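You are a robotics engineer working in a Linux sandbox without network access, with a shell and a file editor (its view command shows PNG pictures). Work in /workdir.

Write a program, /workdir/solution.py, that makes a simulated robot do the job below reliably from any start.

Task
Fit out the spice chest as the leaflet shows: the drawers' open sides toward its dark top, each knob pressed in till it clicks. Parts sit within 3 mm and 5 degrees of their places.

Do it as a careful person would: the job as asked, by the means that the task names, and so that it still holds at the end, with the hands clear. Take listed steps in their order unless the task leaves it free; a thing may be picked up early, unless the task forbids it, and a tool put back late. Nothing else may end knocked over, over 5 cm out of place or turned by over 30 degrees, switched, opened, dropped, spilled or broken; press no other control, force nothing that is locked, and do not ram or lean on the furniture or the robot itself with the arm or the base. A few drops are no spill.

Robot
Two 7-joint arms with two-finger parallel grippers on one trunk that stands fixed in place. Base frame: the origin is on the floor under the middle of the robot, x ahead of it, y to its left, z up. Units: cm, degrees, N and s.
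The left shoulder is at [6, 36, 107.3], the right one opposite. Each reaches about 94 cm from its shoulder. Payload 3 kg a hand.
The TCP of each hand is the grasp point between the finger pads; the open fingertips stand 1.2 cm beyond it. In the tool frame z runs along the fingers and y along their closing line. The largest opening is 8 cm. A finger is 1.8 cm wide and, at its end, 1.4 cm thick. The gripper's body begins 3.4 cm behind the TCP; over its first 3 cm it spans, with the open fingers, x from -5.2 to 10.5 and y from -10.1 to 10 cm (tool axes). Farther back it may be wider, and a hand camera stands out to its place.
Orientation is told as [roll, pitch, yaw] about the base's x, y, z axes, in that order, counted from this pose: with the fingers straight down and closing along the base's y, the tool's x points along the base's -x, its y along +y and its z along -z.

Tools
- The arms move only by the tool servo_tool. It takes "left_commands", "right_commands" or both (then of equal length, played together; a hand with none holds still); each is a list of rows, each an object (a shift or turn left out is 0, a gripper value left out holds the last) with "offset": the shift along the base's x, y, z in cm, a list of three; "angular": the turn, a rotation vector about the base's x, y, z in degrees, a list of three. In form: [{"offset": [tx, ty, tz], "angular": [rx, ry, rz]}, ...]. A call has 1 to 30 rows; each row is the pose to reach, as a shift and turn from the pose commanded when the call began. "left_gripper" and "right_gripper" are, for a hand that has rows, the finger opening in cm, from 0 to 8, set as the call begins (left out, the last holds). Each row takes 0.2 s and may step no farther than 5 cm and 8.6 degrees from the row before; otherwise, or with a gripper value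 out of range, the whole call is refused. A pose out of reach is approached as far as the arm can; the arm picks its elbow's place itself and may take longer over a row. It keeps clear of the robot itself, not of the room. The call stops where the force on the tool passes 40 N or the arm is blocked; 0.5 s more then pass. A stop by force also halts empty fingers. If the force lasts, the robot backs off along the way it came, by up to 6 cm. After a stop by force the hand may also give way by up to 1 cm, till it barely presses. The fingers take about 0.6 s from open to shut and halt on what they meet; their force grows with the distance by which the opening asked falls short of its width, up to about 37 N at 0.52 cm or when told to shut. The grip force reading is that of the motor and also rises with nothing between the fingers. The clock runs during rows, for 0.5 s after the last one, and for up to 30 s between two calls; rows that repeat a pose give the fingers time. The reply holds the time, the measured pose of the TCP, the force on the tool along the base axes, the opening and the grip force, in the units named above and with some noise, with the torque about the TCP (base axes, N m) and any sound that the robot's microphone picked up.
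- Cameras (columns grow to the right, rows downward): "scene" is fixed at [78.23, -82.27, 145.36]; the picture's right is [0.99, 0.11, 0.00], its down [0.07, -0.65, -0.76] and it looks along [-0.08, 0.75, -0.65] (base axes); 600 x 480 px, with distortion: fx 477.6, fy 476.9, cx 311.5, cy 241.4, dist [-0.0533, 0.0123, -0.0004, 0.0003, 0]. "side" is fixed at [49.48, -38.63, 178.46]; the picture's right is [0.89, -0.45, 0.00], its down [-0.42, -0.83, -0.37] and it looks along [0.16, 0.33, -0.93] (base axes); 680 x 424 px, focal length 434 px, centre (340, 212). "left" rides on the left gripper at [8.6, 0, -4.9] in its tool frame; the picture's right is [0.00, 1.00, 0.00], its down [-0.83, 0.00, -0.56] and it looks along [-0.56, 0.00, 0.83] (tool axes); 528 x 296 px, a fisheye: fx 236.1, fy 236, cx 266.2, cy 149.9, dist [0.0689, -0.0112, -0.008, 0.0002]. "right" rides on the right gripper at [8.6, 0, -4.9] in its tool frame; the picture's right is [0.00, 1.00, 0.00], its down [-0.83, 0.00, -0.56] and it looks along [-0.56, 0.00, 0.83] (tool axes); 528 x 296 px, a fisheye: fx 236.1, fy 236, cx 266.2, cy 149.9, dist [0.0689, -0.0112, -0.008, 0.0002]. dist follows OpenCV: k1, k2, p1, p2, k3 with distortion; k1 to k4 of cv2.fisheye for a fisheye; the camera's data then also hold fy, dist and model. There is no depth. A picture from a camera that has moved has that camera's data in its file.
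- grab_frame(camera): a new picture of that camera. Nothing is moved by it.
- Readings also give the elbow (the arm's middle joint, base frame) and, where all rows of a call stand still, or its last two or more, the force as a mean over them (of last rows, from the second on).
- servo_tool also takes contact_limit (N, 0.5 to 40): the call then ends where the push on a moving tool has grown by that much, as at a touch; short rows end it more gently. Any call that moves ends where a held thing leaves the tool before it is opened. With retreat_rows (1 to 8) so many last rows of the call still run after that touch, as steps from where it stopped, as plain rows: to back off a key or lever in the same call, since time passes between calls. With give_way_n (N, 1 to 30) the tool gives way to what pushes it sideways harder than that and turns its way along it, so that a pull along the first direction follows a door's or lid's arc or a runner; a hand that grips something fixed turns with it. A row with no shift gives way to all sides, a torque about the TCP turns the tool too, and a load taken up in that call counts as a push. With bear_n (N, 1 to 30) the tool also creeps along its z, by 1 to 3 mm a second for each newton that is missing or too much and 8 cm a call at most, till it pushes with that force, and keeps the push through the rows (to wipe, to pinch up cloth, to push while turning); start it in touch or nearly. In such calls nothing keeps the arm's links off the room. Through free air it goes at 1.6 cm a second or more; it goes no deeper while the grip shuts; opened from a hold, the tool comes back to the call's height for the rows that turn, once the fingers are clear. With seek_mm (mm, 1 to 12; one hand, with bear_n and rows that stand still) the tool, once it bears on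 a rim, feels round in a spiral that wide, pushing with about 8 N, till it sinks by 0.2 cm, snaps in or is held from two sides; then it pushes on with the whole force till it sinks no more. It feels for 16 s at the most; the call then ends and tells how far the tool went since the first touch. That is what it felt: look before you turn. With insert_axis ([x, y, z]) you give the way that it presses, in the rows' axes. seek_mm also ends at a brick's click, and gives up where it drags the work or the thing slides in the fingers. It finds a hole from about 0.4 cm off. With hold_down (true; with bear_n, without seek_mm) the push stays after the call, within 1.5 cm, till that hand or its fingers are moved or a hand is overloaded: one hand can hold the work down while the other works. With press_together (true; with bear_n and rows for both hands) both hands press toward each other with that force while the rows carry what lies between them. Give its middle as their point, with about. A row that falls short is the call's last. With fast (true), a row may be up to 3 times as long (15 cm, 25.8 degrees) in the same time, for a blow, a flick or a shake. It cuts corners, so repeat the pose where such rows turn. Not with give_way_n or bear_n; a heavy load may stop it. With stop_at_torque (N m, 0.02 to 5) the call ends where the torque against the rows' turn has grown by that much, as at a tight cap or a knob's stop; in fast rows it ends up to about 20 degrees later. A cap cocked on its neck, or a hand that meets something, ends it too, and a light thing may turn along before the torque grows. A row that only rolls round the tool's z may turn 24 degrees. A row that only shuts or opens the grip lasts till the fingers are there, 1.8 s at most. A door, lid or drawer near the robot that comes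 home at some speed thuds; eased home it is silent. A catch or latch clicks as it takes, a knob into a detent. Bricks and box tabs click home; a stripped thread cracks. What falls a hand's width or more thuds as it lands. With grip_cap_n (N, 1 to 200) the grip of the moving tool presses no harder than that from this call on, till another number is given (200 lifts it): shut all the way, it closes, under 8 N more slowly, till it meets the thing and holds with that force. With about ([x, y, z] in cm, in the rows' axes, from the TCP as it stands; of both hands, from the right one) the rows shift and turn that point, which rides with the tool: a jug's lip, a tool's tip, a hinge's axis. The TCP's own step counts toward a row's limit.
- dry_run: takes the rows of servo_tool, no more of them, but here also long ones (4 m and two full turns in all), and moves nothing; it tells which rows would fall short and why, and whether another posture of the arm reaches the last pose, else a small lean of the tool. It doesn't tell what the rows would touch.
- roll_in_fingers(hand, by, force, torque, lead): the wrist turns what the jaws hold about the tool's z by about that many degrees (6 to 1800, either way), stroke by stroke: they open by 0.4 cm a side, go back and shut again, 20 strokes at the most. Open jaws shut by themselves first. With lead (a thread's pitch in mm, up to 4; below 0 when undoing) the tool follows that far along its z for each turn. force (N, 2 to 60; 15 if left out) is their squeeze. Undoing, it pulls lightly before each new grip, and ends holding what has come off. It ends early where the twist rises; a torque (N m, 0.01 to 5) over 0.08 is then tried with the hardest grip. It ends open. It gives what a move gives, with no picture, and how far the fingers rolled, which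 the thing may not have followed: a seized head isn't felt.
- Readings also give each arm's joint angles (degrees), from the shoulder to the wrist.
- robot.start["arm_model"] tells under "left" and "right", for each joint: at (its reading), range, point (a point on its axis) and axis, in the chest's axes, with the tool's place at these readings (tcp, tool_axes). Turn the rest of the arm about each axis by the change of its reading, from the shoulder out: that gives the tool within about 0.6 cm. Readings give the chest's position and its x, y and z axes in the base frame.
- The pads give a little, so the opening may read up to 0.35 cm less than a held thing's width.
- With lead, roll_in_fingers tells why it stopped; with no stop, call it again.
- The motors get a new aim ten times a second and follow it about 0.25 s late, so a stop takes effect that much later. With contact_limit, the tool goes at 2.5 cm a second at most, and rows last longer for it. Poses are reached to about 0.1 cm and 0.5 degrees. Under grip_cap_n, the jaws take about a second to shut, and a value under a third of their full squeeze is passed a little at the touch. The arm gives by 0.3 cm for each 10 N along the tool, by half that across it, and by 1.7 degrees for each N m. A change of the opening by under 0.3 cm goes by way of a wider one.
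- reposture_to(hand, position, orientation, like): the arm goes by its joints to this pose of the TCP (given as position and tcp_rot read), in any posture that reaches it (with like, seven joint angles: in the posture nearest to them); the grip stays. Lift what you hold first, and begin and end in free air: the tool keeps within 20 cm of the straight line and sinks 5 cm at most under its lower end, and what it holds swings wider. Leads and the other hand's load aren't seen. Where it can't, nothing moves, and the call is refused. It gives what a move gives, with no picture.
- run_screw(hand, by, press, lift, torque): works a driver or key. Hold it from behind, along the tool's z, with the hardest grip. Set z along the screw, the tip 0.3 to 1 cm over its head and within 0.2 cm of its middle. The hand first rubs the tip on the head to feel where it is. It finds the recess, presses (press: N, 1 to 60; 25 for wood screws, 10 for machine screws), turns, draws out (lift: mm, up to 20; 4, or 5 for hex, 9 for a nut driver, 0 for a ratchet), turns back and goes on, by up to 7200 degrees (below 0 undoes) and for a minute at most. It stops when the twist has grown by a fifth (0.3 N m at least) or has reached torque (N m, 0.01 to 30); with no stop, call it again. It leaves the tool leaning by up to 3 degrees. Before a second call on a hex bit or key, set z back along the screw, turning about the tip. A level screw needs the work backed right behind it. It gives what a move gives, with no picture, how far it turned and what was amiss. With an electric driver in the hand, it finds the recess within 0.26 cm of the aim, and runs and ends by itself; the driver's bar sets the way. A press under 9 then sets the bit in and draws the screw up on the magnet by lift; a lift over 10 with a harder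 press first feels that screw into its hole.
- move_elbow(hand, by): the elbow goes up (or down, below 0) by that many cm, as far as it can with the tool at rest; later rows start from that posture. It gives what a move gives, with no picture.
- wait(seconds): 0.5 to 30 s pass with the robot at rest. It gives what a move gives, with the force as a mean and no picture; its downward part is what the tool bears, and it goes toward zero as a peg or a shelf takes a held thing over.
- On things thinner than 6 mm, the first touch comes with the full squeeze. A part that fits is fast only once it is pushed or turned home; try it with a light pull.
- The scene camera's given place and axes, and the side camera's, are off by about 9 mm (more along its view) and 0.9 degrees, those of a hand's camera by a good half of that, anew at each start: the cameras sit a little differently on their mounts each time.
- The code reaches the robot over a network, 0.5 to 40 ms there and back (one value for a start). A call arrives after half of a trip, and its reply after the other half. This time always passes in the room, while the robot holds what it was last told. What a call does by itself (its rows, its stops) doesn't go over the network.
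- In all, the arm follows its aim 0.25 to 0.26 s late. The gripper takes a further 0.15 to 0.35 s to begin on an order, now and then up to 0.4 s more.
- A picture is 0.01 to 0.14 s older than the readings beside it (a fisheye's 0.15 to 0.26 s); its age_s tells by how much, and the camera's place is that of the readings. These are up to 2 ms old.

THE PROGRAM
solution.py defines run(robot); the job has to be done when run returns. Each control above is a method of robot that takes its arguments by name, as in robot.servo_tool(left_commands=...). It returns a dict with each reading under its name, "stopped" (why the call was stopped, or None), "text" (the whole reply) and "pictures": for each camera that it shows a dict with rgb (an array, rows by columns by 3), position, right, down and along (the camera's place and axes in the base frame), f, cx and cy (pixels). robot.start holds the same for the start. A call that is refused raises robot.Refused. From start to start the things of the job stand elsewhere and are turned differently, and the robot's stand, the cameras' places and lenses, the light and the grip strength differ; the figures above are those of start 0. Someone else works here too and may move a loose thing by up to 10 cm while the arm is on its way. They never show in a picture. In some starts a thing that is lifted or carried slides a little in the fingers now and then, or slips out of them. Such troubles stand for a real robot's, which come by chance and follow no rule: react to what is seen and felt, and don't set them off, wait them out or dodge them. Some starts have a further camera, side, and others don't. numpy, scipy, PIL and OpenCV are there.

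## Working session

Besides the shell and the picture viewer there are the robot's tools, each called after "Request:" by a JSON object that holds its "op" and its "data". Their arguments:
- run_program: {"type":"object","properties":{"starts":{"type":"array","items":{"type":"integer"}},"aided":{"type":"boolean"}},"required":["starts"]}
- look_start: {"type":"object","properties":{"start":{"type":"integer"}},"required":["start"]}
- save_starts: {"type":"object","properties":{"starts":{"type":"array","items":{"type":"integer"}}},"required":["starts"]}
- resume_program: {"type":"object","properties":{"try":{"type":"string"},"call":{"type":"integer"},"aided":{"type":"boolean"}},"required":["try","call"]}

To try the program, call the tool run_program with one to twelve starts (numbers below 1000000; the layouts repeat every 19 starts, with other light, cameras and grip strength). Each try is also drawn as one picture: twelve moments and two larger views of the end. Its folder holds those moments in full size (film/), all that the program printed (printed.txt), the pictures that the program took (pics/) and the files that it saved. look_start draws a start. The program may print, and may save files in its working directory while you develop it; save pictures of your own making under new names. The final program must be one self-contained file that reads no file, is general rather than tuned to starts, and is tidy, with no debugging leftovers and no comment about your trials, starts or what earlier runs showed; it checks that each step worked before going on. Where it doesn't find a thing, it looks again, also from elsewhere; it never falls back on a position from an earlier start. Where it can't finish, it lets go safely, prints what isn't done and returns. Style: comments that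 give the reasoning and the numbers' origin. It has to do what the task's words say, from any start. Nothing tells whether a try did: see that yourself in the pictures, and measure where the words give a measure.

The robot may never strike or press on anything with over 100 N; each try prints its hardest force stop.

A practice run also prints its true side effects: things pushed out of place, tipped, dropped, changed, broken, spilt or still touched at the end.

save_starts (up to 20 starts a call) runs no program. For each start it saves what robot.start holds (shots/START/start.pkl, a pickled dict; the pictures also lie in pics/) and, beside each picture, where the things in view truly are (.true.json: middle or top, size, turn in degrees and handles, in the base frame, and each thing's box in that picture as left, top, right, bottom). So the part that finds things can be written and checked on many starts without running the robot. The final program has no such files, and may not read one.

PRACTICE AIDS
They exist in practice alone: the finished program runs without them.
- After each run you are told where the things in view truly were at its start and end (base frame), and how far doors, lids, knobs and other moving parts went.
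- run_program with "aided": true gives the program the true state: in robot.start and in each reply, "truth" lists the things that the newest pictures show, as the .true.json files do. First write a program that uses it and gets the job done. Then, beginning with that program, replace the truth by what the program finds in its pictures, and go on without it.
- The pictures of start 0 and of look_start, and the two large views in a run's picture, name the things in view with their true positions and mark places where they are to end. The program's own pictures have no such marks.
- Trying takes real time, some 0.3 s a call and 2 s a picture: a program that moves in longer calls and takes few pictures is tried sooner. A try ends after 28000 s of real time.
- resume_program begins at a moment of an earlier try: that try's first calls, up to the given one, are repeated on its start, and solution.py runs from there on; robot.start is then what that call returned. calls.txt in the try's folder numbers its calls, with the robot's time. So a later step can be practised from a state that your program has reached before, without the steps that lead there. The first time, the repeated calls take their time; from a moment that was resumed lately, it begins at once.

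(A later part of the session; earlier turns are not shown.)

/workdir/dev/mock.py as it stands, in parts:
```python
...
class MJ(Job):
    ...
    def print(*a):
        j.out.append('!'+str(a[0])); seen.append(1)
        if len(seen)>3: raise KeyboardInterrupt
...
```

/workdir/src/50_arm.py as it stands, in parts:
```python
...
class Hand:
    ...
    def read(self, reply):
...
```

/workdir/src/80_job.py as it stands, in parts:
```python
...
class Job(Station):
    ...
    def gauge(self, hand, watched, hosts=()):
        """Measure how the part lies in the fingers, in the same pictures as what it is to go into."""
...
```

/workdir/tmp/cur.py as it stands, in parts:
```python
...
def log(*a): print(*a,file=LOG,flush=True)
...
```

Request:
{"op": "run_program", "data": {"starts": [98,99,100,101,102,103,105,106,107,108], "aided": false}}

```text
start 98: the program ran to its end; ended at 1138 s after 753 calls; force stops 0; side effects: none; picture: runs/026_start98/film.png
truly, at the start (base frame, cm): spice chest case middle [82.9, 9.8, 78.1], turned 87.0 degrees; one-groove shelf middle [89.6, 33.8, 78.2], turned -94.0 degrees; two-groove shelf middle [83.6, 34.3, 78.2], turned -94.0 degrees; divider middle [77.9, 38.0, 78.2], turned -94.0 degrees; divider middle [77.4, 31.4, 78.2], turned -94.0 degrees; wide drawer middle [67.1, -25.2, 77.5], turned -84.0 degrees; small drawer middle [89.7, -30.2, 77.5], turned -47.0 degrees; small drawer middle [77.9, -24.6, 77.5], turned -163.0 degrees; small drawer middle [88.1, -12.8, 77.5], turned 157.0 degrees; small drawer middle [74.6, -12.6, 77.5], turned -13.0 degrees; drawer knob middle [69.4, 14.8, 75.5], turned 106.0 degrees; drawer knob middle [83.4, 46.4, 75.5], turned 171.0 degrees; drawer knob middle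 [78.4, 45.7, 75.5], turned -82.0 degrees; drawer knob middle [64.5, 12.3, 75.5], turned -151.0 degrees; drawer knob middle [64.0, 18.0, 75.5], turned 42.0 degrees; knob rack middle [68.0, 35.5, 74.9], turned -90.0 degrees
truly, at the end (base frame, cm): spice chest case middle [72.9, -2.2, 78.1], turned 87.0 degrees; one-groove shelf middle [75.6, -2.3, 78.1], turned 87.0 degrees; two-groove shelf middle [70.2, -2.1, 78.1], turned -93.0 degrees; divider middle [73.0, -2.2, 78.1], turned -2.0 degrees; divider middle [67.5, -2.0, 78.1], turned -3.0 degrees; wide drawer middle [78.3, -2.5, 78.1], turned 87.0 degrees; small drawer middle [67.7, 1.9, 78.1], turned 87.0 degrees; small drawer middle [67.4, -6.0, 78.1], turned 87.0 degrees; small drawer middle [72.8, -6.2, 78.1], turned 87.0 degrees; small drawer middle [73.2, 1.7, 78.1], turned 87.0 degrees; drawer knob middle [67.7, 1.9, 82.2], turned 70.0 degrees; drawer knob middle [72.8, -6.2, 82.2], turned -148.0 degrees; drawer knob middle [67.4, -6.0, 82.2], turned -99.0 degrees; drawer knob middle [78.3, -2.5, 82.2], turned -155.0 degrees; drawer knob middle [73.2, 1.7, 82.2], turned -16.0 degrees; knob rack middle [68.0, 35.5, 74.9], turned -91.0 degrees
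Trouble: the wide drawer slipped out of the fingers.
Trouble: the wide drawer slipped out of the fingers.
The chest is fitted out.

start 99: the program ran to its end; ended at 1007 s after 677 calls; force stops 0; side effects: none; picture: runs/026_start99/film.png
truly, at the start (base frame, cm): spice chest case middle [67.5, -6.9, 78.1], turned 93.0 degrees; one-groove shelf middle [89.4, 22.8, 78.2], turned -95.0 degrees; two-groove shelf middle [83.5, 23.3, 78.2], turned -95.0 degrees; divider middle [77.8, 27.1, 78.2], turned -95.0 degrees; divider middle [77.2, 20.6, 78.2], turned -95.0 degrees; wide drawer middle [61.6, -34.5, 77.5], turned -73.0 degrees; small drawer middle [77.4, -25.1, 77.5], turned 120.0 degrees; small drawer middle [79.2, -40.5, 77.5], turned 92.0 degrees; small drawer middle [82.7, -2.8, 77.5], turned 90.0 degrees; small drawer middle [88.4, -38.1, 77.5], turned 22.0 degrees; drawer knob middle [82.6, 39.0, 75.5], turned 5.0 degrees; drawer knob middle [56.5, 20.6, 75.5], turned -56.0 degrees; drawer knob middle [64.4, 37.3, 75.5], turned 39.0 degrees; drawer knob middle [57.5, 28.9, 75.5], turned -22.0 degrees; drawer knob middle [72.8, 9.4, 75.5], turned 115.0 degrees; knob rack middle [63.0, 20.5, 74.9], turned -90.0 degrees
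truly, at the end (base frame, cm): spice chest case middle [67.5, -6.9, 78.1], turned 93.0 degrees; one-groove shelf middle [70.2, -6.8, 78.1], turned 93.0 degrees; two-groove shelf middle [64.8, -7.0, 78.1], turned -87.0 degrees; divider middle [67.5, -6.9, 78.1], turned 3.0 degrees; divider middle [62.2, -7.2, 78.1], turned 3.0 degrees; wide drawer middle [72.9, -6.6, 78.1], turned 93.0 degrees; small drawer middle [67.8, -10.8, 78.1], turned 93.0 degrees; small drawer middle [67.4, -3.0, 78.1], turned 93.0 degrees; small drawer middle [61.9, -3.3, 78.1], turned 93.0 degrees; small drawer middle [62.4, -11.1, 78.1], turned 93.0 degrees; drawer knob middle [62.4, -11.1, 82.2], turned -44.0 degrees; drawer knob middle [67.8, -10.8, 82.2], turned -103.0 degrees; drawer knob middle [67.4, -3.0, 82.2], turned 0.0 degrees; drawer knob middle [72.9, -6.6, 82.2], turned 171.0 degrees; drawer knob middle [61.9, -3.3, 82.2], turned 70.0 degrees; knob rack middle [63.0, 20.5, 74.9], turned -90.0 degrees
Trouble: the small drawer slipped out of the fingers.
Trouble: the wide drawer slipped out of the fingers.
The chest is fitted out.

start 100: the program ran to its end; ended at 1146 s after 800 calls; force stops 0; side effects: none; picture: runs/026_start100/film.png
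truly, at the start (base frame, cm): spice chest case middle [75.0, -0.5, 78.1], turned 90.0 degrees; one-groove shelf middle [86.3, 23.6, 78.2], turned -87.0 degrees; two-groove shelf middle [80.4, 23.3, 78.2], turned -87.0 degrees; divider middle [74.2, 26.3, 78.2], turned -87.0 degrees; divider middle [74.5, 19.7, 78.2], turned -87.0 degrees; wide drawer middle [73.1, -38.2, 77.5], turned 118.0 degrees; small drawer middle [64.8, -22.3, 77.5], turned 31.0 degrees; small drawer middle [75.6, -18.0, 77.5], turned 12.0 degrees; small drawer middle [89.0, -24.5, 77.5], turned 102.0 degrees; small drawer middle [85.1, -37.5, 77.5], turned -176.0 degrees; drawer knob middle [81.0, 34.9, 75.5], turned -41.0 degrees; drawer knob middle [60.6, 3.0, 75.5], turned -175.0 degrees; drawer knob middle [73.6, 32.9, 75.5], turned 151.0 degrees; drawer knob middle [66.9, 39.8, 75.5], turned 158.0 degrees; drawer knob middle [58.4, 22.3, 75.5], turned -44.0 degrees; knob rack middle [63.0, 25.5, 74.9], turned -90.0 degrees
truly, at the end (base frame, cm): spice chest case middle [71.5, -1.0, 78.1], turned 91.0 degrees; one-groove shelf middle [74.2, -0.9, 78.1], turned 91.0 degrees; two-groove shelf middle [68.8, -1.0, 78.1], turned -89.0 degrees; divider middle [66.1, -1.0, 78.1], turned -179.0 degrees; divider middle [71.5, -0.9, 78.1], turned -180.0 degrees; wide drawer middle [76.9, -0.9, 78.1], turned 91.0 degrees; small drawer middle [71.5, 3.1, 78.1], turned 91.0 degrees; small drawer middle [66.1, 2.9, 78.1], turned 91.0 degrees; small drawer middle [66.1, -5.0, 78.1], turned 91.0 degrees; small drawer middle [71.5, -4.9, 78.1], turned 91.0 degrees; drawer knob middle [76.9, -0.9, 82.2], turned 61.0 degrees; drawer knob middle [71.5, 3.1, 82.2], turned -149.0 degrees; drawer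 knob middle [71.5, -4.9, 82.2], turned 133.0 degrees; drawer knob middle [66.1, -5.0, 82.2], turned 105.0 degrees; drawer knob middle [66.1, 2.9, 82.2], turned -9.0 degrees; knob rack middle [63.0, 25.5, 74.9], turned -90.0 degrees
Trouble: the small drawer slipped out of the fingers.
Trouble: the knob slipped out of the fingers.
Trouble: the knob has turned in the fingers.
The chest is fitted out.

start 101: the program ran to its end; ended at 1039 s after 723 calls; force stops 0; side effects: none; picture: runs/026_start101/film.png
truly, at the start (base frame, cm): spice chest case middle [77.0, 1.9, 78.1], turned 93.0 degrees; one-groove shelf middle [83.4, 28.4, 78.2], turned -91.0 degrees; two-groove shelf middle [77.4, 28.5, 78.2], turned -91.0 degrees; divider middle [71.5, 31.9, 78.2], turned -91.0 degrees; divider middle [71.3, 25.3, 78.2], turned -91.0 degrees; wide drawer middle [62.0, -21.5, 77.5], turned -124.0 degrees; small drawer middle [81.3, -13.3, 77.5], turned -156.0 degrees; small drawer middle [82.1, -43.7, 77.5], turned 143.0 degrees; small drawer middle [75.9, -27.7, 77.5], turned -146.0 degrees; small drawer middle [88.6, -24.7, 77.5], turned -127.0 degrees; drawer knob middle [58.8, 1.8, 75.5], turned -118.0 degrees; drawer knob middle [60.1, 9.0, 75.5], turned -133.0 degrees; drawer knob middle [57.8, 23.2, 75.5], turned -29.0 degrees; drawer knob middle [60.5, 43.9, 75.5], turned 121.0 degrees; drawer knob middle [55.1, 11.9, 75.5], turned -24.0 degrees; knob rack middle [63.0, 25.5, 74.9], turned -90.0 degrees
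truly, at the end (base frame, cm): spice chest case middle [71.1, 1.2, 78.1], turned 93.0 degrees; one-groove shelf middle [73.8, 1.3, 78.1], turned 93.0 degrees; two-groove shelf middle [68.4, 1.0, 78.1], turned -86.0 degrees; divider middle [65.7, 0.9, 78.1], turned 3.0 degrees; divider middle [71.1, 1.2, 78.1], turned -177.0 degrees; wide drawer middle [76.5, 1.6, 78.1], turned 94.0 degrees; small drawer middle [70.8, 5.2, 78.1], turned 94.0 degrees; small drawer middle [71.3, -2.8, 78.1], turned 93.0 degrees; small drawer middle [65.9, -3.2, 78.1], turned 93.0 degrees; small drawer middle [65.4, 4.8, 78.1], turned 93.0 degrees; drawer knob middle [65.4, 4.8, 82.2], turned -151.0 degrees; drawer knob middle [65.9, -3.2, 82.2], turned -174.0 degrees; drawer knob middle [70.8, 5.2, 82.2], turned -78.0 degrees; drawer knob middle [71.3, -2.8, 82.2], turned 63.0 degrees; drawer knob middle [76.5, 1.6, 82.2], turned -15.0 degrees; knob rack middle [63.0, 25.5, 74.9], turned -90.0 degrees
Trouble: the small drawer is not where it was.
Trouble: the knob slipped out of the fingers.
The chest is fitted out.

start 102: the program ran to its end; ended at 1090 s after 717 calls; force stops 0; side effects: none; picture: runs/026_start102/film.png
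truly, at the start (base frame, cm): spice chest case middle [73.4, 2.0, 78.1], turned -9.0 degrees; one-groove shelf middle [88.2, 32.1, 78.2], turned -67.0 degrees; two-groove shelf middle [82.7, 29.7, 78.2], turned -67.0 degrees; divider middle [75.9, 30.3, 78.2], turned -67.0 degrees; divider middle [78.5, 24.3, 78.2], turned -67.0 degrees; wide drawer middle [62.8, -36.2, 77.5], turned -143.0 degrees; small drawer middle [66.6, -16.5, 77.5], turned -79.0 degrees; small drawer middle [57.8, -18.8, 77.5], turned -108.0 degrees; small drawer middle [81.4, -27.6, 77.5], turned 88.0 degrees; small drawer middle [92.0, -40.0, 77.5], turned -83.0 degrees; drawer knob middle [69.5, 38.9, 75.5], turned -120.0 degrees; drawer knob middle [63.4, 45.6, 75.5], turned 68.0 degrees; drawer knob middle [67.4, 33.3, 75.5], turned -77.0 degrees; drawer knob middle [91.9, 17.7, 75.5], turned -16.0 degrees; drawer knob middle [54.8, 17.7, 75.5], turned -111.0 degrees; knob rack middle [63.0, 25.5, 74.9], turned -90.0 degrees
truly, at the end (base frame, cm): spice chest case middle [69.4, 0.0, 78.1], turned -9.0 degrees; one-groove shelf middle [69.0, -2.6, 78.1], turned -9.0 degrees; two-groove shelf middle [69.8, 2.7, 78.1], turned -9.0 degrees; divider middle [70.2, 5.4, 78.1], turned -99.0 degrees; divider middle [69.4, 0.0, 78.1], turned -99.0 degrees; wide drawer middle [68.6, -5.3, 78.1], turned -9.0 degrees; small drawer middle [66.4, 5.9, 78.1], turned -9.0 degrees; small drawer middle [73.2, -0.6, 78.1], turned -9.0 degrees; small drawer middle [65.5, 0.6, 78.1], turned -9.0 degrees; small drawer middle [74.2, 4.7, 78.1], turned -9.0 degrees; drawer knob middle [68.6, -5.3, 82.2], turned 160.0 degrees; drawer knob middle [66.4, 5.9, 82.2], turned -109.0 degrees; drawer knob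 middle [74.2, 4.7, 82.2], turned -165.0 degrees; drawer knob middle [65.5, 0.6, 82.2], turned -175.0 degrees; drawer knob middle [73.2, -0.6, 82.2], turned -107.0 degrees; knob rack middle [63.0, 25.5, 74.9], turned -90.0 degrees
Trouble: the lower shelf slipped out of the fingers.
Trouble: the small drawer slipped out of the fingers.
Trouble: the small drawer slipped out of the fingers.
The chest is fitted out.

start 103: the program ran to its end; ended at 1006 s after 681 calls; force stops 0; side effects: none; picture: runs/026_start103/film.png
truly, at the start (base frame, cm): spice chest case middle [72.0, -3.6, 78.1], turned 108.0 degrees; one-groove shelf middle [86.6, 20.9, 78.2], turned -94.0 degrees; two-groove shelf middle [80.7, 21.3, 78.2], turned -94.0 degrees; divider middle [74.9, 25.0, 78.2], turned -94.0 degrees; divider middle [74.4, 18.4, 78.2], turned -94.0 degrees; wide drawer middle [62.2, -33.4, 77.5], turned -114.0 degrees; small drawer middle [83.3, -23.7, 77.5], turned -93.0 degrees; small drawer middle [73.9, -43.7, 77.5], turned -136.0 degrees; small drawer middle [90.1, -29.2, 77.5], turned -93.0 degrees; small drawer middle [76.8, -33.6, 77.5], turned -149.0 degrees; drawer knob middle [57.0, 35.9, 75.5], turned -129.0 degrees; drawer knob middle [70.3, 33.5, 75.5], turned -69.0 degrees; drawer knob middle [54.7, 8.2, 75.5], turned -63.0 degrees; drawer knob middle [89.6, 6.2, 75.5], turned 88.0 degrees; drawer knob middle [65.7, 23.8, 74.8], turned 83.0 degrees; knob rack middle [60.6, 21.9, 74.9], turned -95.0 degrees
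truly, at the end (base frame, cm): spice chest case middle [68.7, -13.0, 78.1], turned 108.0 degrees; one-groove shelf middle [71.2, -12.2, 78.1], turned 108.0 degrees; two-groove shelf middle [66.1, -13.8, 78.1], turned -72.0 degrees; divider middle [63.5, -14.7, 78.1], turned -162.0 degrees; divider middle [68.7, -13.0, 78.1], turned -162.0 degrees; wide drawer middle [73.8, -11.3, 78.1], turned 108.0 degrees; small drawer middle [64.7, -18.4, 78.1], turned 108.0 degrees; small drawer middle [67.5, -9.3, 78.1], turned 108.0 degrees; small drawer middle [62.3, -10.9, 78.1], turned 108.0 degrees; small drawer middle [69.9, -16.7, 78.1], turned 108.0 degrees; drawer knob middle [67.5, -9.3, 82.2], turned -172.0 degrees; drawer knob middle [62.3, -10.9, 82.2], turned -88.0 degrees; drawer knob middle [69.9, -16.7, 82.2], turned 106.0 degrees; drawer knob middle [73.8, -11.3, 82.2], turned 113.0 degrees; drawer knob middle [64.7, -18.4, 82.2], turned 97.0 degrees; knob rack middle [60.6, 21.9, 74.9], turned -95.0 degrees
The chest is fitted out.

start 105: the program ran to its end; ended at 899 s after 616 calls; force stops 0; side effects: none; picture: runs/026_start105/film.png
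truly, at the start (base frame, cm): spice chest case middle [73.6, 2.3, 78.1], turned 7.0 degrees; one-groove shelf middle [86.1, 36.5, 78.2], turned -80.0 degrees; two-groove shelf middle [80.2, 35.5, 78.2], turned -80.0 degrees; divider middle [73.7, 37.7, 78.2], turned -80.0 degrees; divider middle [74.8, 31.2, 78.2], turned -80.0 degrees; wide drawer middle [57.6, -14.7, 77.5], turned -90.0 degrees; small drawer middle [79.9, -30.0, 77.5], turned -154.0 degrees; small drawer middle [68.7, -16.2, 77.5], turned 107.0 degrees; small drawer middle [66.4, -31.2, 77.5], turned 144.0 degrees; small drawer middle [93.5, -21.1, 77.5], turned 136.0 degrees; drawer knob middle [57.6, 40.7, 75.5], turned -111.0 degrees; drawer knob middle [90.2, 16.3, 75.5], turned 0.0 degrees; drawer knob middle [67.9, 20.2, 75.5], turned 151.0 degrees; drawer knob middle [78.5, 48.5, 75.5], turned 128.0 degrees; drawer knob middle [72.9, 47.6, 75.5], turned 12.0 degrees
truly, at the end (base frame, cm): spice chest case middle [68.8, 2.7, 78.1], turned 8.0 degrees; one-groove shelf middle [69.2, 0.0, 78.1], turned 8.0 degrees; two-groove shelf middle [68.5, 5.4, 78.1], turned -172.0 degrees; divider middle [68.1, 8.0, 78.1], turned -82.0 degrees; divider middle [68.8, 2.7, 78.1], turned -83.0 degrees; wide drawer middle [69.4, -2.6, 78.1], turned 8.0 degrees; small drawer middle [64.2, 7.5, 78.1], turned 8.0 degrees; small drawer middle [65.0, 2.2, 78.1], turned 7.0 degrees; small drawer middle [72.7, 3.3, 78.1], turned 8.0 degrees; small drawer middle [72.1, 8.6, 78.1], turned 8.0 degrees; drawer knob middle [64.2, 7.5, 82.2], turned -179.0 degrees; drawer knob middle [65.0, 2.2, 82.2], turned -69.0 degrees; drawer knob middle [72.1, 8.6, 82.2], turned 143.0 degrees; drawer knob middle [69.4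, -2.6, 82.2], turned -9.0 degrees; drawer knob middle [72.7, 3.3, 82.2], turned -122.0 degrees; knob rack middle [63.0, 35.5, 74.9], turned -90.0 degrees
The chest is fitted out.

start 106: the program ran to its end; ended at 943 s after 639 calls; force stops 0; side effects: none; picture: runs/026_start106/film.png
truly, at the start (base frame, cm): spice chest case middle [64.9, 1.3, 78.1], turned 77.0 degrees; one-groove shelf middle [89.5, 25.6, 78.2], turned -100.0 degrees; two-groove shelf middle [83.6, 26.7, 78.2], turned -100.0 degrees; divider middle [78.2, 31.0, 78.2], turned -100.0 degrees; divider middle [77.1, 24.5, 78.2], turned -100.0 degrees; wide drawer middle [71.0, -28.7, 77.5], turned 6.0 degrees; small drawer middle [83.0, -43.8, 77.5], turned 144.0 degrees; small drawer middle [67.6, -39.8, 77.5], turned 41.0 degrees; small drawer middle [71.4, -18.5, 77.5], turned -102.0 degrees; small drawer middle [86.6, -30.5, 77.5], turned -36.0 degrees; drawer knob middle [75.2, 40.8, 75.5], turned -133.0 degrees; drawer knob middle [56.8, 18.6, 75.5], turned -86.0 degrees; drawer knob middle [66.4, 40.8, 75.5], turned 18.0 degrees; drawer knob middle [71.2, 28.9, 75.5], turned 171.0 degrees; drawer knob middle [67.4, 17.4, 75.5], turned 166.0 degrees; knob rack middle [63.0, 25.5, 74.9], turned -90.0 degrees
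truly, at the end (base frame, cm): spice chest case middle [65.2, -5.3, 78.1], turned 75.0 degrees; one-groove shelf middle [67.8, -6.0, 78.1], turned 75.0 degrees; two-groove shelf middle [62.6, -4.5, 78.1], turned -105.0 degrees; divider middle [65.2, -5.3, 78.1], turned -15.0 degrees; divider middle [59.9, -3.8, 78.1], turned -15.0 degrees; wide drawer middle [70.4, -6.7, 78.1], turned 75.0 degrees; small drawer middle [64.2, -9.1, 78.1], turned 74.0 degrees; small drawer middle [66.2, -1.5, 78.1], turned 74.0 degrees; small drawer middle [61.0, 0.0, 78.1], turned 75.0 degrees; small drawer middle [59.0, -7.6, 78.1], turned 75.0 degrees; drawer knob middle [66.2, -1.5, 82.2], turned 159.0 degrees; drawer knob middle [59.0, -7.6, 82.2], turned -4.0 degrees; drawer knob middle [70.4, -6.7, 82.2], turned -59.0 degrees; drawer knob middle [64.2, -9.1, 82.2], turned 116.0 degrees; drawer knob middle [61.0, 0.0, 82.2], turned 7.0 degrees; knob rack middle [63.0, 25.5, 74.9], turned -90.0 degrees
The chest is fitted out.

start 107: the program ran to its end; ended at 959 s after 655 calls; force stops 0; side effects: none; picture: runs/026_start107/film.png
truly, at the start (base frame, cm): spice chest case middle [74.5, 4.5, 78.1], turned 80.0 degrees; one-groove shelf middle [86.2, 29.7, 78.2], turned -121.0 degrees; two-groove shelf middle [81.1, 32.8, 78.2], turned -121.0 degrees; divider middle [77.7, 38.7, 78.2], turned -121.0 degrees; divider middle [74.3, 33.1, 78.2], turned -121.0 degrees; wide drawer middle [70.4, -36.8, 77.5], turned -90.0 degrees; small drawer middle [77.3, -18.8, 77.5], turned 85.0 degrees; small drawer middle [62.5, -14.5, 77.5], turned 37.0 degrees; small drawer middle [86.6, -12.9, 77.5], turned -112.0 degrees; small drawer middle [94.1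, -29.6, 77.5], turned 168.0 degrees; drawer knob middle [88.9, 12.9, 75.5], turned 145.0 degrees; drawer knob middle [59.8, 0.6, 75.5], turned -44.0 degrees; drawer knob middle [70.2, 49.3, 75.5], turned 63.0 degrees; drawer knob middle [55.2, 29.9, 75.5], turned 81.0 degrees; drawer knob middle [78.5, 19.2, 75.5], turned 44.0 degrees; knob rack middle [63.0, 30.5, 74.9], turned -90.0 degrees
truly, at the end (base frame, cm): spice chest case middle [70.6, 2.6, 78.1], turned 80.0 degrees; one-groove shelf middle [73.2, 2.1, 78.1], turned 80.0 degrees; two-groove shelf middle [67.9, 3.0, 78.1], turned 80.0 degrees; divider middle [70.6, 2.6, 78.1], turned 170.0 degrees; divider middle [65.3, 3.5, 78.1], turned 169.0 degrees; wide drawer middle [75.9, 1.6, 78.1], turned 80.0 degrees; small drawer middle [71.3, 6.5, 78.1], turned 80.0 degrees; small drawer middle [69.9, -1.3, 78.1], turned 80.0 degrees; small drawer middle [64.6, -0.4, 78.1], turned 80.0 degrees; small drawer middle [65.9, 7.5, 78.1], turned 80.0 degrees; drawer knob middle [65.9, 7.5, 82.2], turned -13.0 degrees; drawer knob middle [71.3, 6.5, 82.2], turned -102.0 degrees; drawer knob middle [75.9, 1.6, 82.2], turned 2.0 degrees; drawer knob middle [69.9, -1.3, 82.2], turned 116.0 degrees; drawer knob middle [64.6, -0.4, 82.2], turned 156.0 degrees; knob rack middle [63.0, 30.5, 74.9], turned -90.0 degrees
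The chest is fitted out.

start 108: the program ran to its end; ended at 966 s after 634 calls; force stops 0; side effects: none; picture: runs/026_start108/film.png
truly, at the start (base frame, cm): spice chest case middle [76.3, -5.8, 78.1], turned 90.0 degrees; one-groove shelf middle [84.3, 24.9, 78.2], turned -87.0 degrees; two-groove shelf middle [78.4, 24.6, 78.2], turned -87.0 degrees; divider middle [72.2, 27.5, 78.2], turned -87.0 degrees; divider middle [72.6, 20.9, 78.2], turned -87.0 degrees; wide drawer middle [62.3, -20.8, 77.5], turned -90.0 degrees; small drawer middle [69.5, 9.2, 77.5], turned 171.0 degrees; small drawer middle [79.2, -41.5, 77.5], turned -91.0 degrees; small drawer middle [76.9, -23.0, 77.5], turned 176.0 degrees; small drawer middle [92.2, -34.4, 77.5], turned -160.0 degrees; drawer knob middle [56.6, 28.5, 75.5], turned -17.0 degrees; drawer knob middle [56.6, 2.2, 75.5], turned 76.0 degrees; drawer knob middle [84.3, 37.1, 75.5], turned -171.0 degrees; drawer knob middle [76.8, 8.8, 75.5], turned -78.0 degrees; drawer knob middle [60.4, 12.1, 75.5], turned 73.0 degrees; knob rack middle [63.0, 25.5, 74.9], turned -90.0 degrees
truly, at the end (base frame, cm): spice chest case middle [70.4, -5.2, 78.1], turned 89.0 degrees; one-groove shelf middle [73.1, -5.2, 78.1], turned 89.0 degrees; two-groove shelf middle [67.8, -5.1, 78.1], turned -91.0 degrees; divider middle [65.0, -5.1, 78.1], turned 179.0 degrees; divider middle [70.4, -5.1, 78.1], turned 179.0 degrees; wide drawer middle [75.8, -5.1, 78.1], turned 89.0 degrees; small drawer middle [65.0, -9.1, 78.1], turned 89.0 degrees; small drawer middle [70.4, -9.0, 78.1], turned 89.0 degrees; small drawer middle [70.5, -1.3, 78.1], turned 89.0 degrees; small drawer middle [65.1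, -1.2, 78.1], turned 89.0 degrees; drawer knob middle [70.5, -1.3, 82.2], turned -53.0 degrees; drawer knob middle [75.8, -5.1, 82.2], turned 160.0 degrees; drawer knob middle [65.0, -9.1, 82.2], turned -138.0 degrees; drawer knob middle [70.4, -9.0, 82.2], turned 1.0 degrees; drawer knob middle [65.1, -1.2, 82.2], turned 3.0 degrees; knob rack middle [63.0, 25.5, 74.9], turned -90.0 degrees
Trouble: the case is not where it was.
The chest is fitted out.
```

```bash
cd /workdir && cat > dev/audit.py <<'E'
import sys,glob,re,numpy as np
for r in sorted(glob.glob(f'/workdir/runs/{sys.argv[1]}_start*')):
    t=open(r+'/log.txt').read()
    F=[np.linalg.norm([float(x) for x in m.split()]) for m in re.findall(r' F \[([^\]]*)\]',t)]
    pr=[l for l in t.split('\n') if 'snap' in l]
    print(r.split('/')[-1],'snaps',len(pr),'maxF',round(max(F),1),'leant',t.count('leant'),'blocked',t.count('blocked'),'thud',t.count('thud'),'at end',t.count('at its end'),'retries',len(re.findall(r'<< (?:enter|lower).*= False',t)),'lowgauge',[g for g in re.findall(r'<< gauge.*?= ([\d.]+)',t) if float(g)<.5],re.findall(r'END.*',t)[0])
E
python3 dev/audit.py 026; python3 dev/audit.py 025; grep -h snap runs/026_start98/log.txt | sed 's/  */ /g' | cut -c1-260 | head -3; cat runs/026_start98/log.txt | sed 's/.* o [0-9.]* //' | grep "^\[" | sed 's/[0-9.]\+/N/g' | sort | uniq -c | sort -rn | cut -c1-220
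```

```text
026_start100 snaps 5 maxF 6.5 leant 0 blocked 0 thud 1 at end 0 retries 0 lowgauge [] END [] cpu 145 MB 308
026_start101 snaps 5 maxF 6.7 leant 0 blocked 0 thud 0 at end 0 retries 0 lowgauge [] END [] cpu 126 MB 308
026_start102 snaps 5 maxF 7.3 leant 0 blocked 0 thud 0 at end 0 retries 0 lowgauge [] END [] cpu 154 MB 308
026_start103 snaps 5 maxF 8.3 leant 0 blocked 0 thud 0 at end 0 retries 0 lowgauge [] END [] cpu 111 MB 308
026_start105 snaps 5 maxF 7.8 leant 0 blocked 0 thud 0 at end 0 retries 0 lowgauge [] END [] cpu 101 MB 307
026_start106 snaps 5 maxF 3.2 leant 0 blocked 0 thud 0 at end 0 retries 0 lowgauge [] END [] cpu 114 MB 308
026_start107 snaps 5 maxF 8.4 leant 0 blocked 0 thud 0 at end 0 retries 0 lowgauge [] END [] cpu 110 MB 308
026_start108 snaps 5 maxF 7.7 leant 0 blocked 0 thud 0 at end 0 retries 0 lowgauge [] END [] cpu 122 MB 308
026_start98 snaps 5 maxF 7.5 leant 0 blocked 0 thud 0 at end 0 retries 0 lowgauge [] END [] cpu 157 MB 304
026_start99 snaps 5 maxF 7.4 leant 0 blocked 0 thud 1 at end 0 retries 0 lowgauge [] END [] cpu 120 MB 307
025_start88 snaps 5 maxF 7.2 leant 0 blocked 0 thud 0 at end 0 retries 0 lowgauge [] END [] cpu 107 MB 308
025_start89 snaps 5 maxF 8.2 leant 5 blocked 4 thud 0 at end 0 retries 1 lowgauge ['0.48'] END [] cpu 147 MB 307
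025_start90 snaps 5 maxF 7.4 leant 0 blocked 0 thud 0 at end 0 retries 1 lowgauge [] END [] cpu 109 MB 307
025_start91 snaps 5 maxF 7.0 leant 0 blocked 0 thud 0 at end 0 retries 1 lowgauge [] END [] cpu 110 MB 308
025_start92 snaps 5 maxF 7.8 leant 0 blocked 0 thud 0 at end 0 retries 0 lowgauge [] END [] cpu 108 MB 307
025_start93 snaps 5 maxF 9.0 leant 0 blocked 0 thud 0 at end 0 retries 0 lowgauge [] END [] cpu 116 MB 307
025_start94 snaps 5 maxF 9.2 leant 0 blocked 0 thud 0 at end 0 retries 0 lowgauge [] END [] cpu 114 MB 302
025_start95 snaps 5 maxF 7.7 leant 0 blocked 0 thud 0 at end 0 retries 0 lowgauge [] END [] cpu 140 MB 306
025_start96 snaps 5 maxF 8.4 leant 0 blocked 0 thud 0 at end 0 retries 0 lowgauge [] END [] cpu 107 MB 309
025_start97 snaps 5 maxF 7.6 leant 0 blocked 0 thud 1 at end 0 retries 0 lowgauge [] END [] cpu 121 MB 307
#620 950.9 l n1 {'bear_n': 4, 'seek_mm': 4, 'rt_axis': [0, 0, -1]} [73.04 1.6 83.49] [ -0.1 0.4 -137.6] F [-0.9 1.1 0.5] o 1.78 ['the left tool went since the first touch: [-0.03, 0.02, -0.07]', 'heard: snap', 'stopped in row 1 (left hand): it sank and bears a
#646 987.0 l n5 {'t_limit': 8} [67.97 1.93 83.42] [-0.1 0.9 -2.3] F [-1.4 0.7 7.3] o 1.79 ['heard: snap']
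#675 1026.2 l n1 {'bear_n': 4, 'seek_mm': 4, 'rt_axis': [0, 0, -1]} [67.26 -6.03 83.41] [ 0. 0.5 -152.9] F [-0.3 -0.5 0.4] o 1.77 ['the left tool went since the first touch: [-0.04, 0.03, -0.07]', 'heard: snap', 'stopped in row 1 (left hand): it sank and bears
     26 ['left hand out of reach, approached as far as the arm can: row N']
     16 ['right hand out of reach, approached as far as the arm can: row N']
      8 ["stopped in row N (left hand): the force on the tool changed by as much as was asked; the commanded pose now lies on the row's line, as far along as t"]
      5 ["stopped in row N (left hand): the force on the tool changed by as much as was asked; the commanded pose now lies on the row's line, as far along as th"]
      4 ["stopped in row N (right hand): the force on the tool changed by as much as was asked; the commanded pose now lies on the row's line, as far along as "]
      3 ['the left tool went since the first touch: [-N, N, -N]', 'heard: snap', 'stopped in row N (left hand): it sank and bears again, or is held from two sides; the commanded pose is now the measured one']
      3 ["stopped in row N (right hand): the force on the tool changed by as much as was asked; the commanded pose now lies on the row's line, as far along as t"]
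      2 ['heard: snap']
      1 ['stopped in row N (right hand): the held thing left the tool; the commanded pose is now the measured one']
```

```bash
cd /workdir && ls && wc -l src/*.py && cat src/30_vision.py
```

```text
crop.py
dev
mk.sh
old
pics
runs
shots
solution.py
src
start0
tmp
    83 src/10_head.py
   118 src/20_shapes.py
   169 src/25_kit.py
   145 src/27_room.py
   255 src/30_vision.py
   289 src/40_find.py
   135 src/45_fallen.py
   224 src/50_arm.py
   244 src/60_grips.py
   274 src/70_station.py
   604 src/80_job.py
  2540 total
# ---------------------------------------------------------------------------------------------
# Measuring: a shape's edges are laid over the hand cameras' pictures and drawn onto the edges
# found there.
# ---------------------------------------------------------------------------------------------
MOUNT_ERROR = np.array([0.5, 0.5, 1.0, 0.6, 0.6, 0.6])  # as stated for the hand cameras: most along the view
SHAKE = np.array([0.02, 0.02, 0.02, 0.03, 0.03, 0.03])  # of one picture against its readings
PIXEL_NOISE = 1.0  # neighbouring points of an edge err together, so each counts for little


class Camera:
    """What is learnt about a hand camera: how far it sits from its stated place, and the colour
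    that the bench has in its pictures."""

    def __init__(self):
        self.mount, self.bench = np.zeros(6), np.zeros(3, np.float32)


class View:
    """One picture of a hand camera.  `own` and `other` are both hands' tool poses and openings."""

    def __init__(self, picture, camera, own, other):
        self.image = cv2.GaussianBlur(np.ascontiguousarray(picture['rgb']), (0, 0), 0.5)
        self.stated = np.eye(4)
        axes = np.array([picture['right'], picture['down'], picture['along']]).T
        self.stated[:3, :3] = Rotation.from_matrix(axes).as_matrix()
        self.stated[:3, 3] = picture['position']
        self.focal = np.array([picture['f'], picture['fy']])
        self.centre = np.array([picture['cx'], picture['cy']])
        self.lens = np.r_[np.array(picture['dist'])[::-1], 1.0]
        self.camera, self.shake, self.slack = camera, np.zeros(6), SHAKE
        margin = [[-0.3, 0, -0.3], [0.3, 0, 0.3]]
        self.tool, self.fingers = own[0], hand_boxes(own[1])[FINGERS] + margin
        self.other_tool, self.other_hand = other[0], hand_boxes(other[1]) + margin
        self.update()

    def update(self):
        error = self.camera.mount + self.shake
        self.pose = self.stated @ pose(error[:3], error[3:])
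        self.eye = self.pose[:3, 3]

    def pixels_of_local(self, points):
        off_axis = np.hypot(points[..., 0], points[..., 1]) + 1e-9
        angle = np.minimum(np.arctan2(off_axis, points[..., 2]), 1.5)
        scale = angle * np.polyval(self.lens, angle ** 2) / off_axis
        return points[..., :2] * scale[..., None] * self.focal + self.centre

    def pixels(self, points):
        return self.pixels_of_local(to_local(self.pose, points))

    def covers(self, points, pixels):
        """Which points lie in the picture's round field and are not hidden by a hand."""
        height, width = self.image.shape[:2]
        inside = ((pixels > 4) & (pixels < [width - 5, height - 5])).all(axis=1)
        inside &= np.linalg.norm(pixels - self.centre, axis=1) < 0.49 * width
        low = np.flatnonzero(inside & (pixels[:, 1] > 0.6 * height))
        inside[low] = ~behind(self.fingers, to_local(self.tool, self.eye), to_local(self.tool, points[low]))
        toward = self.other_tool[:3, 3] - self.eye
        if toward @ toward < 45 ** 2:
            near = np.flatnonzero(inside & (unit(points - self.eye) @ unit(toward) > 0.75))
            inside[near] = ~behind(self.other_hand, to_local(self.other_tool, self.eye),
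                                   to_local(self.other_tool, points[near]))
        return inside

    def hidden(self, points, things):
        """Which points one of the things hides."""
        result = np.zeros(len(points), bool)
        rays = unit(points - self.eye)
        for thing in things:
            toward = thing.middle - self.eye
            near = np.flatnonzero(toward @ toward - (rays @ toward) ** 2 < thing.radius ** 2)
            if len(near):
                result[near] |= behind(thing.shape.boxes, to_local(thing.pose, self.eye),
                                       to_local(thing.pose, points[near]))
        return result

    def colours(self, pixels):
        return cv2.remap(self.image, pixels.astype(np.float32), None, cv2.INTER_LINEAR).astype(np.float32)

    def tints(self, pixels):
        """Log colours against the bench's, which takes out exposure and colour cast."""
        return np.log(self.colours(pixels) + 4) - self.camera.bench


class Trace:
    """The edge points of one thing that one view should show."""

    def __init__(self, view, thing, scene):
        self.view, self.thing = view, thing
        points, tangents = thing.shape.edges(to_local(thing.pose, view.eye))
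        world = to_world(thing.pose, points)
        pixels = view.pixels(world)
        shows = view.covers(world, pixels)
        shows[shows] = ~view.hidden(world[shows], [other for other in scene if other is not thing])
        points, pixels = points[shows], pixels[shows]
        along = (view.pixels(to_world(thing.pose, points + 0.01 * tangents[shows])) - pixels) / 0.01
        normals = unit(along)[:, ::-1] * [1, -1]
        # Two parallel edges under 2.5 pixels apart blur into one, which lies at neither.
        clear = np.ones(len(points), bool)
        if len(points):
            first, second = cKDTree(pixels).query_pairs(5, output_type='ndarray').T
            gap = np.abs(((pixels[first] - pixels[second]) * normals[first]).sum(axis=1))
            merged = (np.abs((normals[first] * normals[second]).sum(axis=1)) > 0.95) & (gap > 0.9) & (gap < 2.5)
            clear[first[merged]] = clear[second[merged]] = False
        self.points, self.normals = points[clear], normals[clear]
        self.target = self.weight = None

    def linearise(self, frame):
        """The points' pixels, and how they move across their edges with the camera, and with the
        thing as it moves along and about the axes of `frame`."""
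        view, world = self.view, to_world(self.thing.pose, self.points)
        local = to_local(view.pose, world)
        pixels = view.pixels_of_local(local)
        slope = np.stack([((view.pixels_of_local(local + step) - pixels) * self.normals).sum(axis=1) / 1e-3
                          for step in np.eye(3) * 1e-3], axis=1)
        own = slope @ view.pose[:3, :3].T @ frame[:3, :3]
        by_thing = np.hstack([own, np.radians(np.cross(to_local(frame, world), own))])
        by_camera = -np.hstack([slope, np.radians(np.cross(local, slope))])
        return pixels, by_thing, by_camera

    def contrast(self, pixels, reach):
        """Relative contrast across each edge, every half pixel from -reach to reach."""
        steps = np.arange(-reach - 0.5, reach + 0.6, 0.5)
        line = pixels[:, None] + steps[:, None] * self.normals[:, None]
        along = self.normals[:, None, ::-1] * [1, -1]
        colours = sum(self.view.colours(line + k * along) for k in (-1, 0, 1)) / 3
        change = colours[:, 2:] - colours[:, :-2]
        # A change of hue counts double: shadows and grain change only the brightness.
        shade = unit(colours[:, 1:-1] + 5)
        bright = (change * shade).sum(axis=2)
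        hue = np.maximum((change ** 2).sum(axis=2) - bright ** 2, 0)
        return steps[1:-1], np.sqrt(bright ** 2 + 4 * hue) / (colours[:, 1:-1].mean(axis=2) + 25)

    def snap(self, spread):
        """Pick, for each point, the best edge of the picture within about `spread` pixels."""
        pixels = self.view.pixels(to_world(self.thing.pose, self.points))
        steps, contrast = self.contrast(pixels, np.ceil(2 * spread + 1))
        middle = contrast[:, 1:-1]
        peak = (middle >= contrast[:, :-2]) & (middle > contrast[:, 2:])
        merit = peak * np.minimum(middle, 0.35) * np.exp(-0.5 * (steps[1:-1] / spread) ** 2)
        rows, best = np.arange(len(pixels)), merit.argmax(axis=1)
        before, at, after = (contrast[rows, best + k] for k in range(3))
        found = merit.max(axis=1) > 0
        self.offset = found * (steps[best + 1] + 0.25 * (before - after) / np.minimum(before - 2 * at + after, -1e-6))
        self.weight = found * np.clip((at - 0.05) / 0.15, 0, 1)  # grain and noise stay under 0.05
        self.target = (pixels * self.normals).sum(axis=1) + self.offset


def traces_of(things, views, scene):
    traces = [Trace(view, thing, scene) for thing in things for view in views]
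    return [trace for trace in traces if len(trace.points) >= 6]


class Freedom:
    """How far a fit may move a thing: standard errors along and about the axes of a frame."""

    def __init__(self, thing, frame, spread):
        self.thing, self.spread = thing, np.maximum(spread, 1e-3)
        self.anchor, self.local = frame.copy(), inverse(thing.pose) @ frame

    @property
    def frame(self):
        return self.thing.pose @ self.local

    def moved(self):
        change = inverse(self.anchor) @ self.frame
        return np.r_[change[:3, 3], turn_between(np.eye(4), change)]

    def move(self, step):
        self.thing.pose = rigid(self.frame @ pose(step[:3], step[3:]) @ inverse(self.local))


def sliding(thing, shift=3.0, turn=20.0):
    return Freedom(thing, pose(thing.middle), [shift, shift, 0, 0, 0, turn])


def tumbling(thing, shift=1.0, turn=10.0):
    return Freedom(thing, pose(thing.middle), [shift] * 3 + [turn] * 3)


def adjust(traces, freedoms, tolerance, calibrate):
    """Robust least squares on the snapped traces.  With `calibrate`, the cameras' mounts are
    fitted as well."""
    views = list({trace.view for trace in traces})
    cameras = list({view.camera for view in views}) if calibrate else []
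    freedom_of = {freedom.thing: freedom for freedom in freedoms}
    columns = {item: 6 * k + np.arange(6) for k, item in enumerate(list(freedom_of) + views + cameras)}
    sigma = np.concatenate([freedom.spread for freedom in freedoms] + [view.slack for view in views]
                           + [MOUNT_ERROR] * len(cameras))
    for _ in range(3):
        state = np.concatenate([freedom.moved() for freedom in freedoms] + [view.shake for view in views]
                               + [camera.mount for camera in cameras])
        normal, pull = np.diag(sigma ** -2.0), -state / sigma ** 2
        for trace in traces:
            pixels, by_thing, by_camera = trace.linearise(freedom_of[trace.thing].frame)
            miss = trace.target - (pixels * trace.normals).sum(axis=1)
            weight = trace.weight / (1 + (miss / tolerance) ** 2) / PIXEL_NOISE ** 2
            index, slopes = [columns[trace.thing], columns[trace.view]], [by_thing, by_camera]
            if calibrate:
                index, slopes = index + [columns[trace.view.camera]], slopes + [by_camera]
            index, slopes = np.concatenate(index), np.hstack(slopes)
            normal[np.ix_(index, index)] += slopes.T @ (slopes * weight[:, None])
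            pull[index] += slopes.T @ (miss * weight)
        step = np.linalg.solve(normal, pull)
        for freedom in freedoms:
            freedom.move(step[columns[freedom.thing]])
        for camera in cameras:
            camera.mount += step[columns[camera]]
        for view in views:
            view.shake += step[columns[view]]
            view.update()


def fit(freedoms, views, scene, spreads=(3, 2, 1.2, 1.0), calibrate=False):
    """Draw things onto the edges found within ever fewer pixels."""
    for spread in spreads:
        traces = traces_of([freedom.thing for freedom in freedoms], views, scene)
        for trace in traces:
            trace.snap(spread)
        if traces:
            adjust(traces, freedoms, 0.4 * spread, calibrate)


def support(thing, views, scene):
    """The share of the thing's expected edge points that the views show, and their number."""
    traces = traces_of([thing], views, scene)
    for trace in traces:
        trace.snap(1.2)
    count = sum(len(trace.points) for trace in traces)
    found = sum((trace.weight * (np.abs(trace.offset) < 0.9)).sum() for trace in traces)
    return found / max(count, 1), count


def align(freedom, views, scene, spans, steps=6):
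    """Try shifts and turns of up to `spans`, and keep the one that puts most edge points on
    contrast.  Unlike fit(), this is not caught by a neighbouring edge."""
    axes = np.flatnonzero(spans)
    spans = np.array(spans)[axes]
    trials = np.array(list(itertools.product(np.linspace(-1, 1, 2 * steps + 1), repeat=len(axes))), np.float32)
    nearness = 1 - 0.06 * np.linalg.norm(trials, axis=1)  # of two equal matches, take the nearer
    trials, score = trials * spans.astype(np.float32), np.full(len(trials), 1e-3)
    for trace in traces_of([freedom.thing], views, scene):
        keep = slice(None, None, 1 + len(trace.points) // 150)
        trace.points, trace.normals = trace.points[keep], trace.normals[keep]
        pixels, by_thing, _ = trace.linearise(freedom.frame)
        slopes = by_thing[:, axes].astype(np.float32)
        offsets, contrast = trace.contrast(pixels, int(min(40, (np.abs(slopes) @ spans).max() + 2)))
        grid = np.median(np.abs(slopes * spans / steps).max(axis=1))  # pixels from one trial to the next
        contrast = ndimage.gaussian_filter1d(np.clip(contrast - 0.04, 0, 0.3), max(1.0, 0.8 * grid), axis=1)
        index = np.clip(np.rint(2 * (slopes @ trials.T - offsets[0])).astype(np.int32), 0, len(offsets) - 1)
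        score += np.take_along_axis(contrast, index, axis=1).sum(axis=0)
    step = np.zeros(6)
    step[axes] = trials[(score * nearness).argmax()]
    freedom.move(step)
```

```bash
cd /workdir && cat mk.sh && cp solution.py old/solution_026_dbg.py && cat src/*.py > solution.py && python3 -m py_compile solution.py && wc solution.py && (python3 -m pyflakes solution.py 2>&1 | head); grep -n -i -E "open\(|pickle|imwrite|truth|debug|trial |start [0-9]|run [0-9]|earlier run" solution.py; awk 'length>120' solution.py | wc -l; sed -n 1,90p solution.py
```

```text
#!/bin/bash
# mk.sh experiment.py : build a development solution
cd /workdir; cat src/*.py dev/dbg.py "$@" > solution.py; python3 -m pyflakes solution.py 2>/dev/null | head; python3 -c "import ast;ast.parse(open('solution.py').read())"
  2540  16887 138334 solution.py
python3.13: No module named pyflakes
762:        grid = np.median(np.abs(slopes * spans / steps).max(axis=1))  # pixels from one trial to the next
55
"""Fit out the spice chest: two shelves, two dividers, five drawers and five knobs.

Units are cm, degrees and N.  A pose is a 4 x 4 matrix in the robot's base frame.
"""
import collections
import functools
import itertools

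import cv2
import numpy as np
from scipy import ndimage
from scipy.spatial import cKDTree
from scipy.spatial.transform import Rotation

cv2.setNumThreads(1)

TABLE = 74.0  # height of the bench top
UP = np.array([0, 0, 1.0])


# ---------------------------------------------------------------------------------------------
# Poses
# ---------------------------------------------------------------------------------------------
def pose(position=(0, 0, 0), turn=(0, 0, 0)):
    """Pose from a position and a rotation vector."""
    result = np.eye(4)
    result[:3, :3] = Rotation.from_rotvec(turn, degrees=True).as_matrix()
    result[:3, 3] = position
    return result


def level_pose(x, y, z, yaw):
    return pose((x, y, z), (0, 0, yaw))


def inverse(frame):
    return np.linalg.inv(frame)


def rigid(frame):
    """The pose with the rounding errors of many products taken out of its axes."""
    return pose(frame[:3, 3], Rotation.from_matrix(frame[:3, :3]).as_rotvec(degrees=True))


def to_world(frame, points):
    return np.asarray(points, float) @ frame[:3, :3].T + frame[:3, 3]


def to_local(frame, points):
    return (np.asarray(points, float) - frame[:3, 3]) @ frame[:3, :3]


def shifted(frames, shift):
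    result = frames.copy()
    result[..., :3, 3] += shift
    return result


def turn_between(first, second):
    """Rotation vector, in base axes, that takes the first pose's axes to the second's."""
    return Rotation.from_matrix(second[:3, :3] @ first[:3, :3].T).as_rotvec(degrees=True)


def yaw_of(frame):
    return np.degrees(np.arctan2(frame[1, 0], frame[0, 0]))


def tilt_of(frame):
    return np.degrees(np.arccos(np.clip(frame[2, 2], -1, 1)))


def wrapped(angle):
    return (angle + 180) % 360 - 180


def ramp(value, low, high):
    return np.clip((value - low) / (high - low), 0, 1)


def unit(vectors):
    return vectors / (np.linalg.norm(vectors, axis=-1, keepdims=True) + 1e-12)


# ---------------------------------------------------------------------------------------------
# Shapes.  All sizes were measured on the kit in close-up pictures.  Each shape stands on z = 0
# with its middle on the z axis; +y is the side that has to face the chest's dark top.
# ---------------------------------------------------------------------------------------------
def box(x0, x1, y0, y1, z0, z1):
    return np.sort([[x0, y0, z0], [x1, y1, z1]], axis=0).astype(float)
```

```bash
cd /workdir && cat > dev/unused.py <<'EOF'
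import ast,re,sys
src=open('solution.py').read()
t=ast.parse(src)
names=set()
for n in ast.walk(t):
    if isinstance(n,(ast.FunctionDef,ast.ClassDef)): names.add(n.name)
for n in t.body:
    if isinstance(n,ast.Assign):
        for x in n.targets:
            for y in ast.walk(x):
                if isinstance(y,ast.Name): names.add(y.id)
    if isinstance(n,(ast.Import,ast.ImportFrom)):
        for a in n.names: names.add((a.asname or a.name).split('.')[0])
uses={}
for n in ast.walk(t):
    if isinstance(n,ast.Name) and isinstance(n.ctx,ast.Load): uses[n.id]=uses.get(n.id,0)+1
    if isinstance(n,ast.Attribute) and isinstance(n.ctx,ast.Load): uses[n.attr]=uses.get(n.attr,0)+1
print('unused:',[n for n in names if n not in uses and not n.startswith('__')])
attrs={n.attr for n in ast.walk(t) if isinstance(n,ast.Attribute) and isinstance(n.ctx,ast.Store)}
print('attr unused:',[a for a in attrs if a not in uses])
import builtins
stored={n.id for n in ast.walk(t) if isinstance(n,ast.Name) and isinstance(n.ctx,ast.Store)}|names|{a.arg for a in ast.walk(t) if isinstance(a,ast.arg)}|{n.name for n in ast.walk(t) if isinstance(n,ast.ExceptHandler) and n.name}
print('undefined:',{n.id for n in ast.walk(t) if isinstance(n,ast.Name) and isinstance(n.ctx,ast.Load) and n.id not in stored and not hasattr(builtins,n.id)})
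for f in ast.walk(t):
    if isinstance(f,ast.FunctionDef):
        st={n.id for n in ast.walk(f) if isinstance(n,ast.Name) and isinstance(n.ctx,ast.Store)}|{a.arg for a in f.args.args}
        ld={n.id for n in ast.walk(f) if isinstance(n,ast.Name) and isinstance(n.ctx,ast.Load)}
        u=st-ld-{'_','self'}
        if u: print(f.name,u)
EOF
python3 dev/unused.py; grep -n "print(" solution.py
```

```text
unused: ['run']
attr unused: []
undefined: set()
knob_grips {'thing'}
case_grips {'thing'}
faces {'eye'}
2516:                print(f'Trouble: {mishap}.')
2532:        print('Not fitted: ' + ', '.join(undone) + '.' if undone else 'The chest is fitted out.')
```

```bash
cd /workdir && awk '{ if (length>m) m=length } END {print m}' solution.py; awk 'length>120 {print length}' solution.py | sort -n | uniq -c; cp solution.py old/solution_final_027.py; md5sum solution.py
```

```text
148
      3 121
      5 122
      4 123
      4 124
      3 125
      6 126
      6 127
      3 128
      4 129
      4 130
      2 131
      2 132
      3 134
      3 136
      1 138
      1 141
      1 148
0c16b7a0357282b59e02d9b9c0a20ad5  solution.py
```

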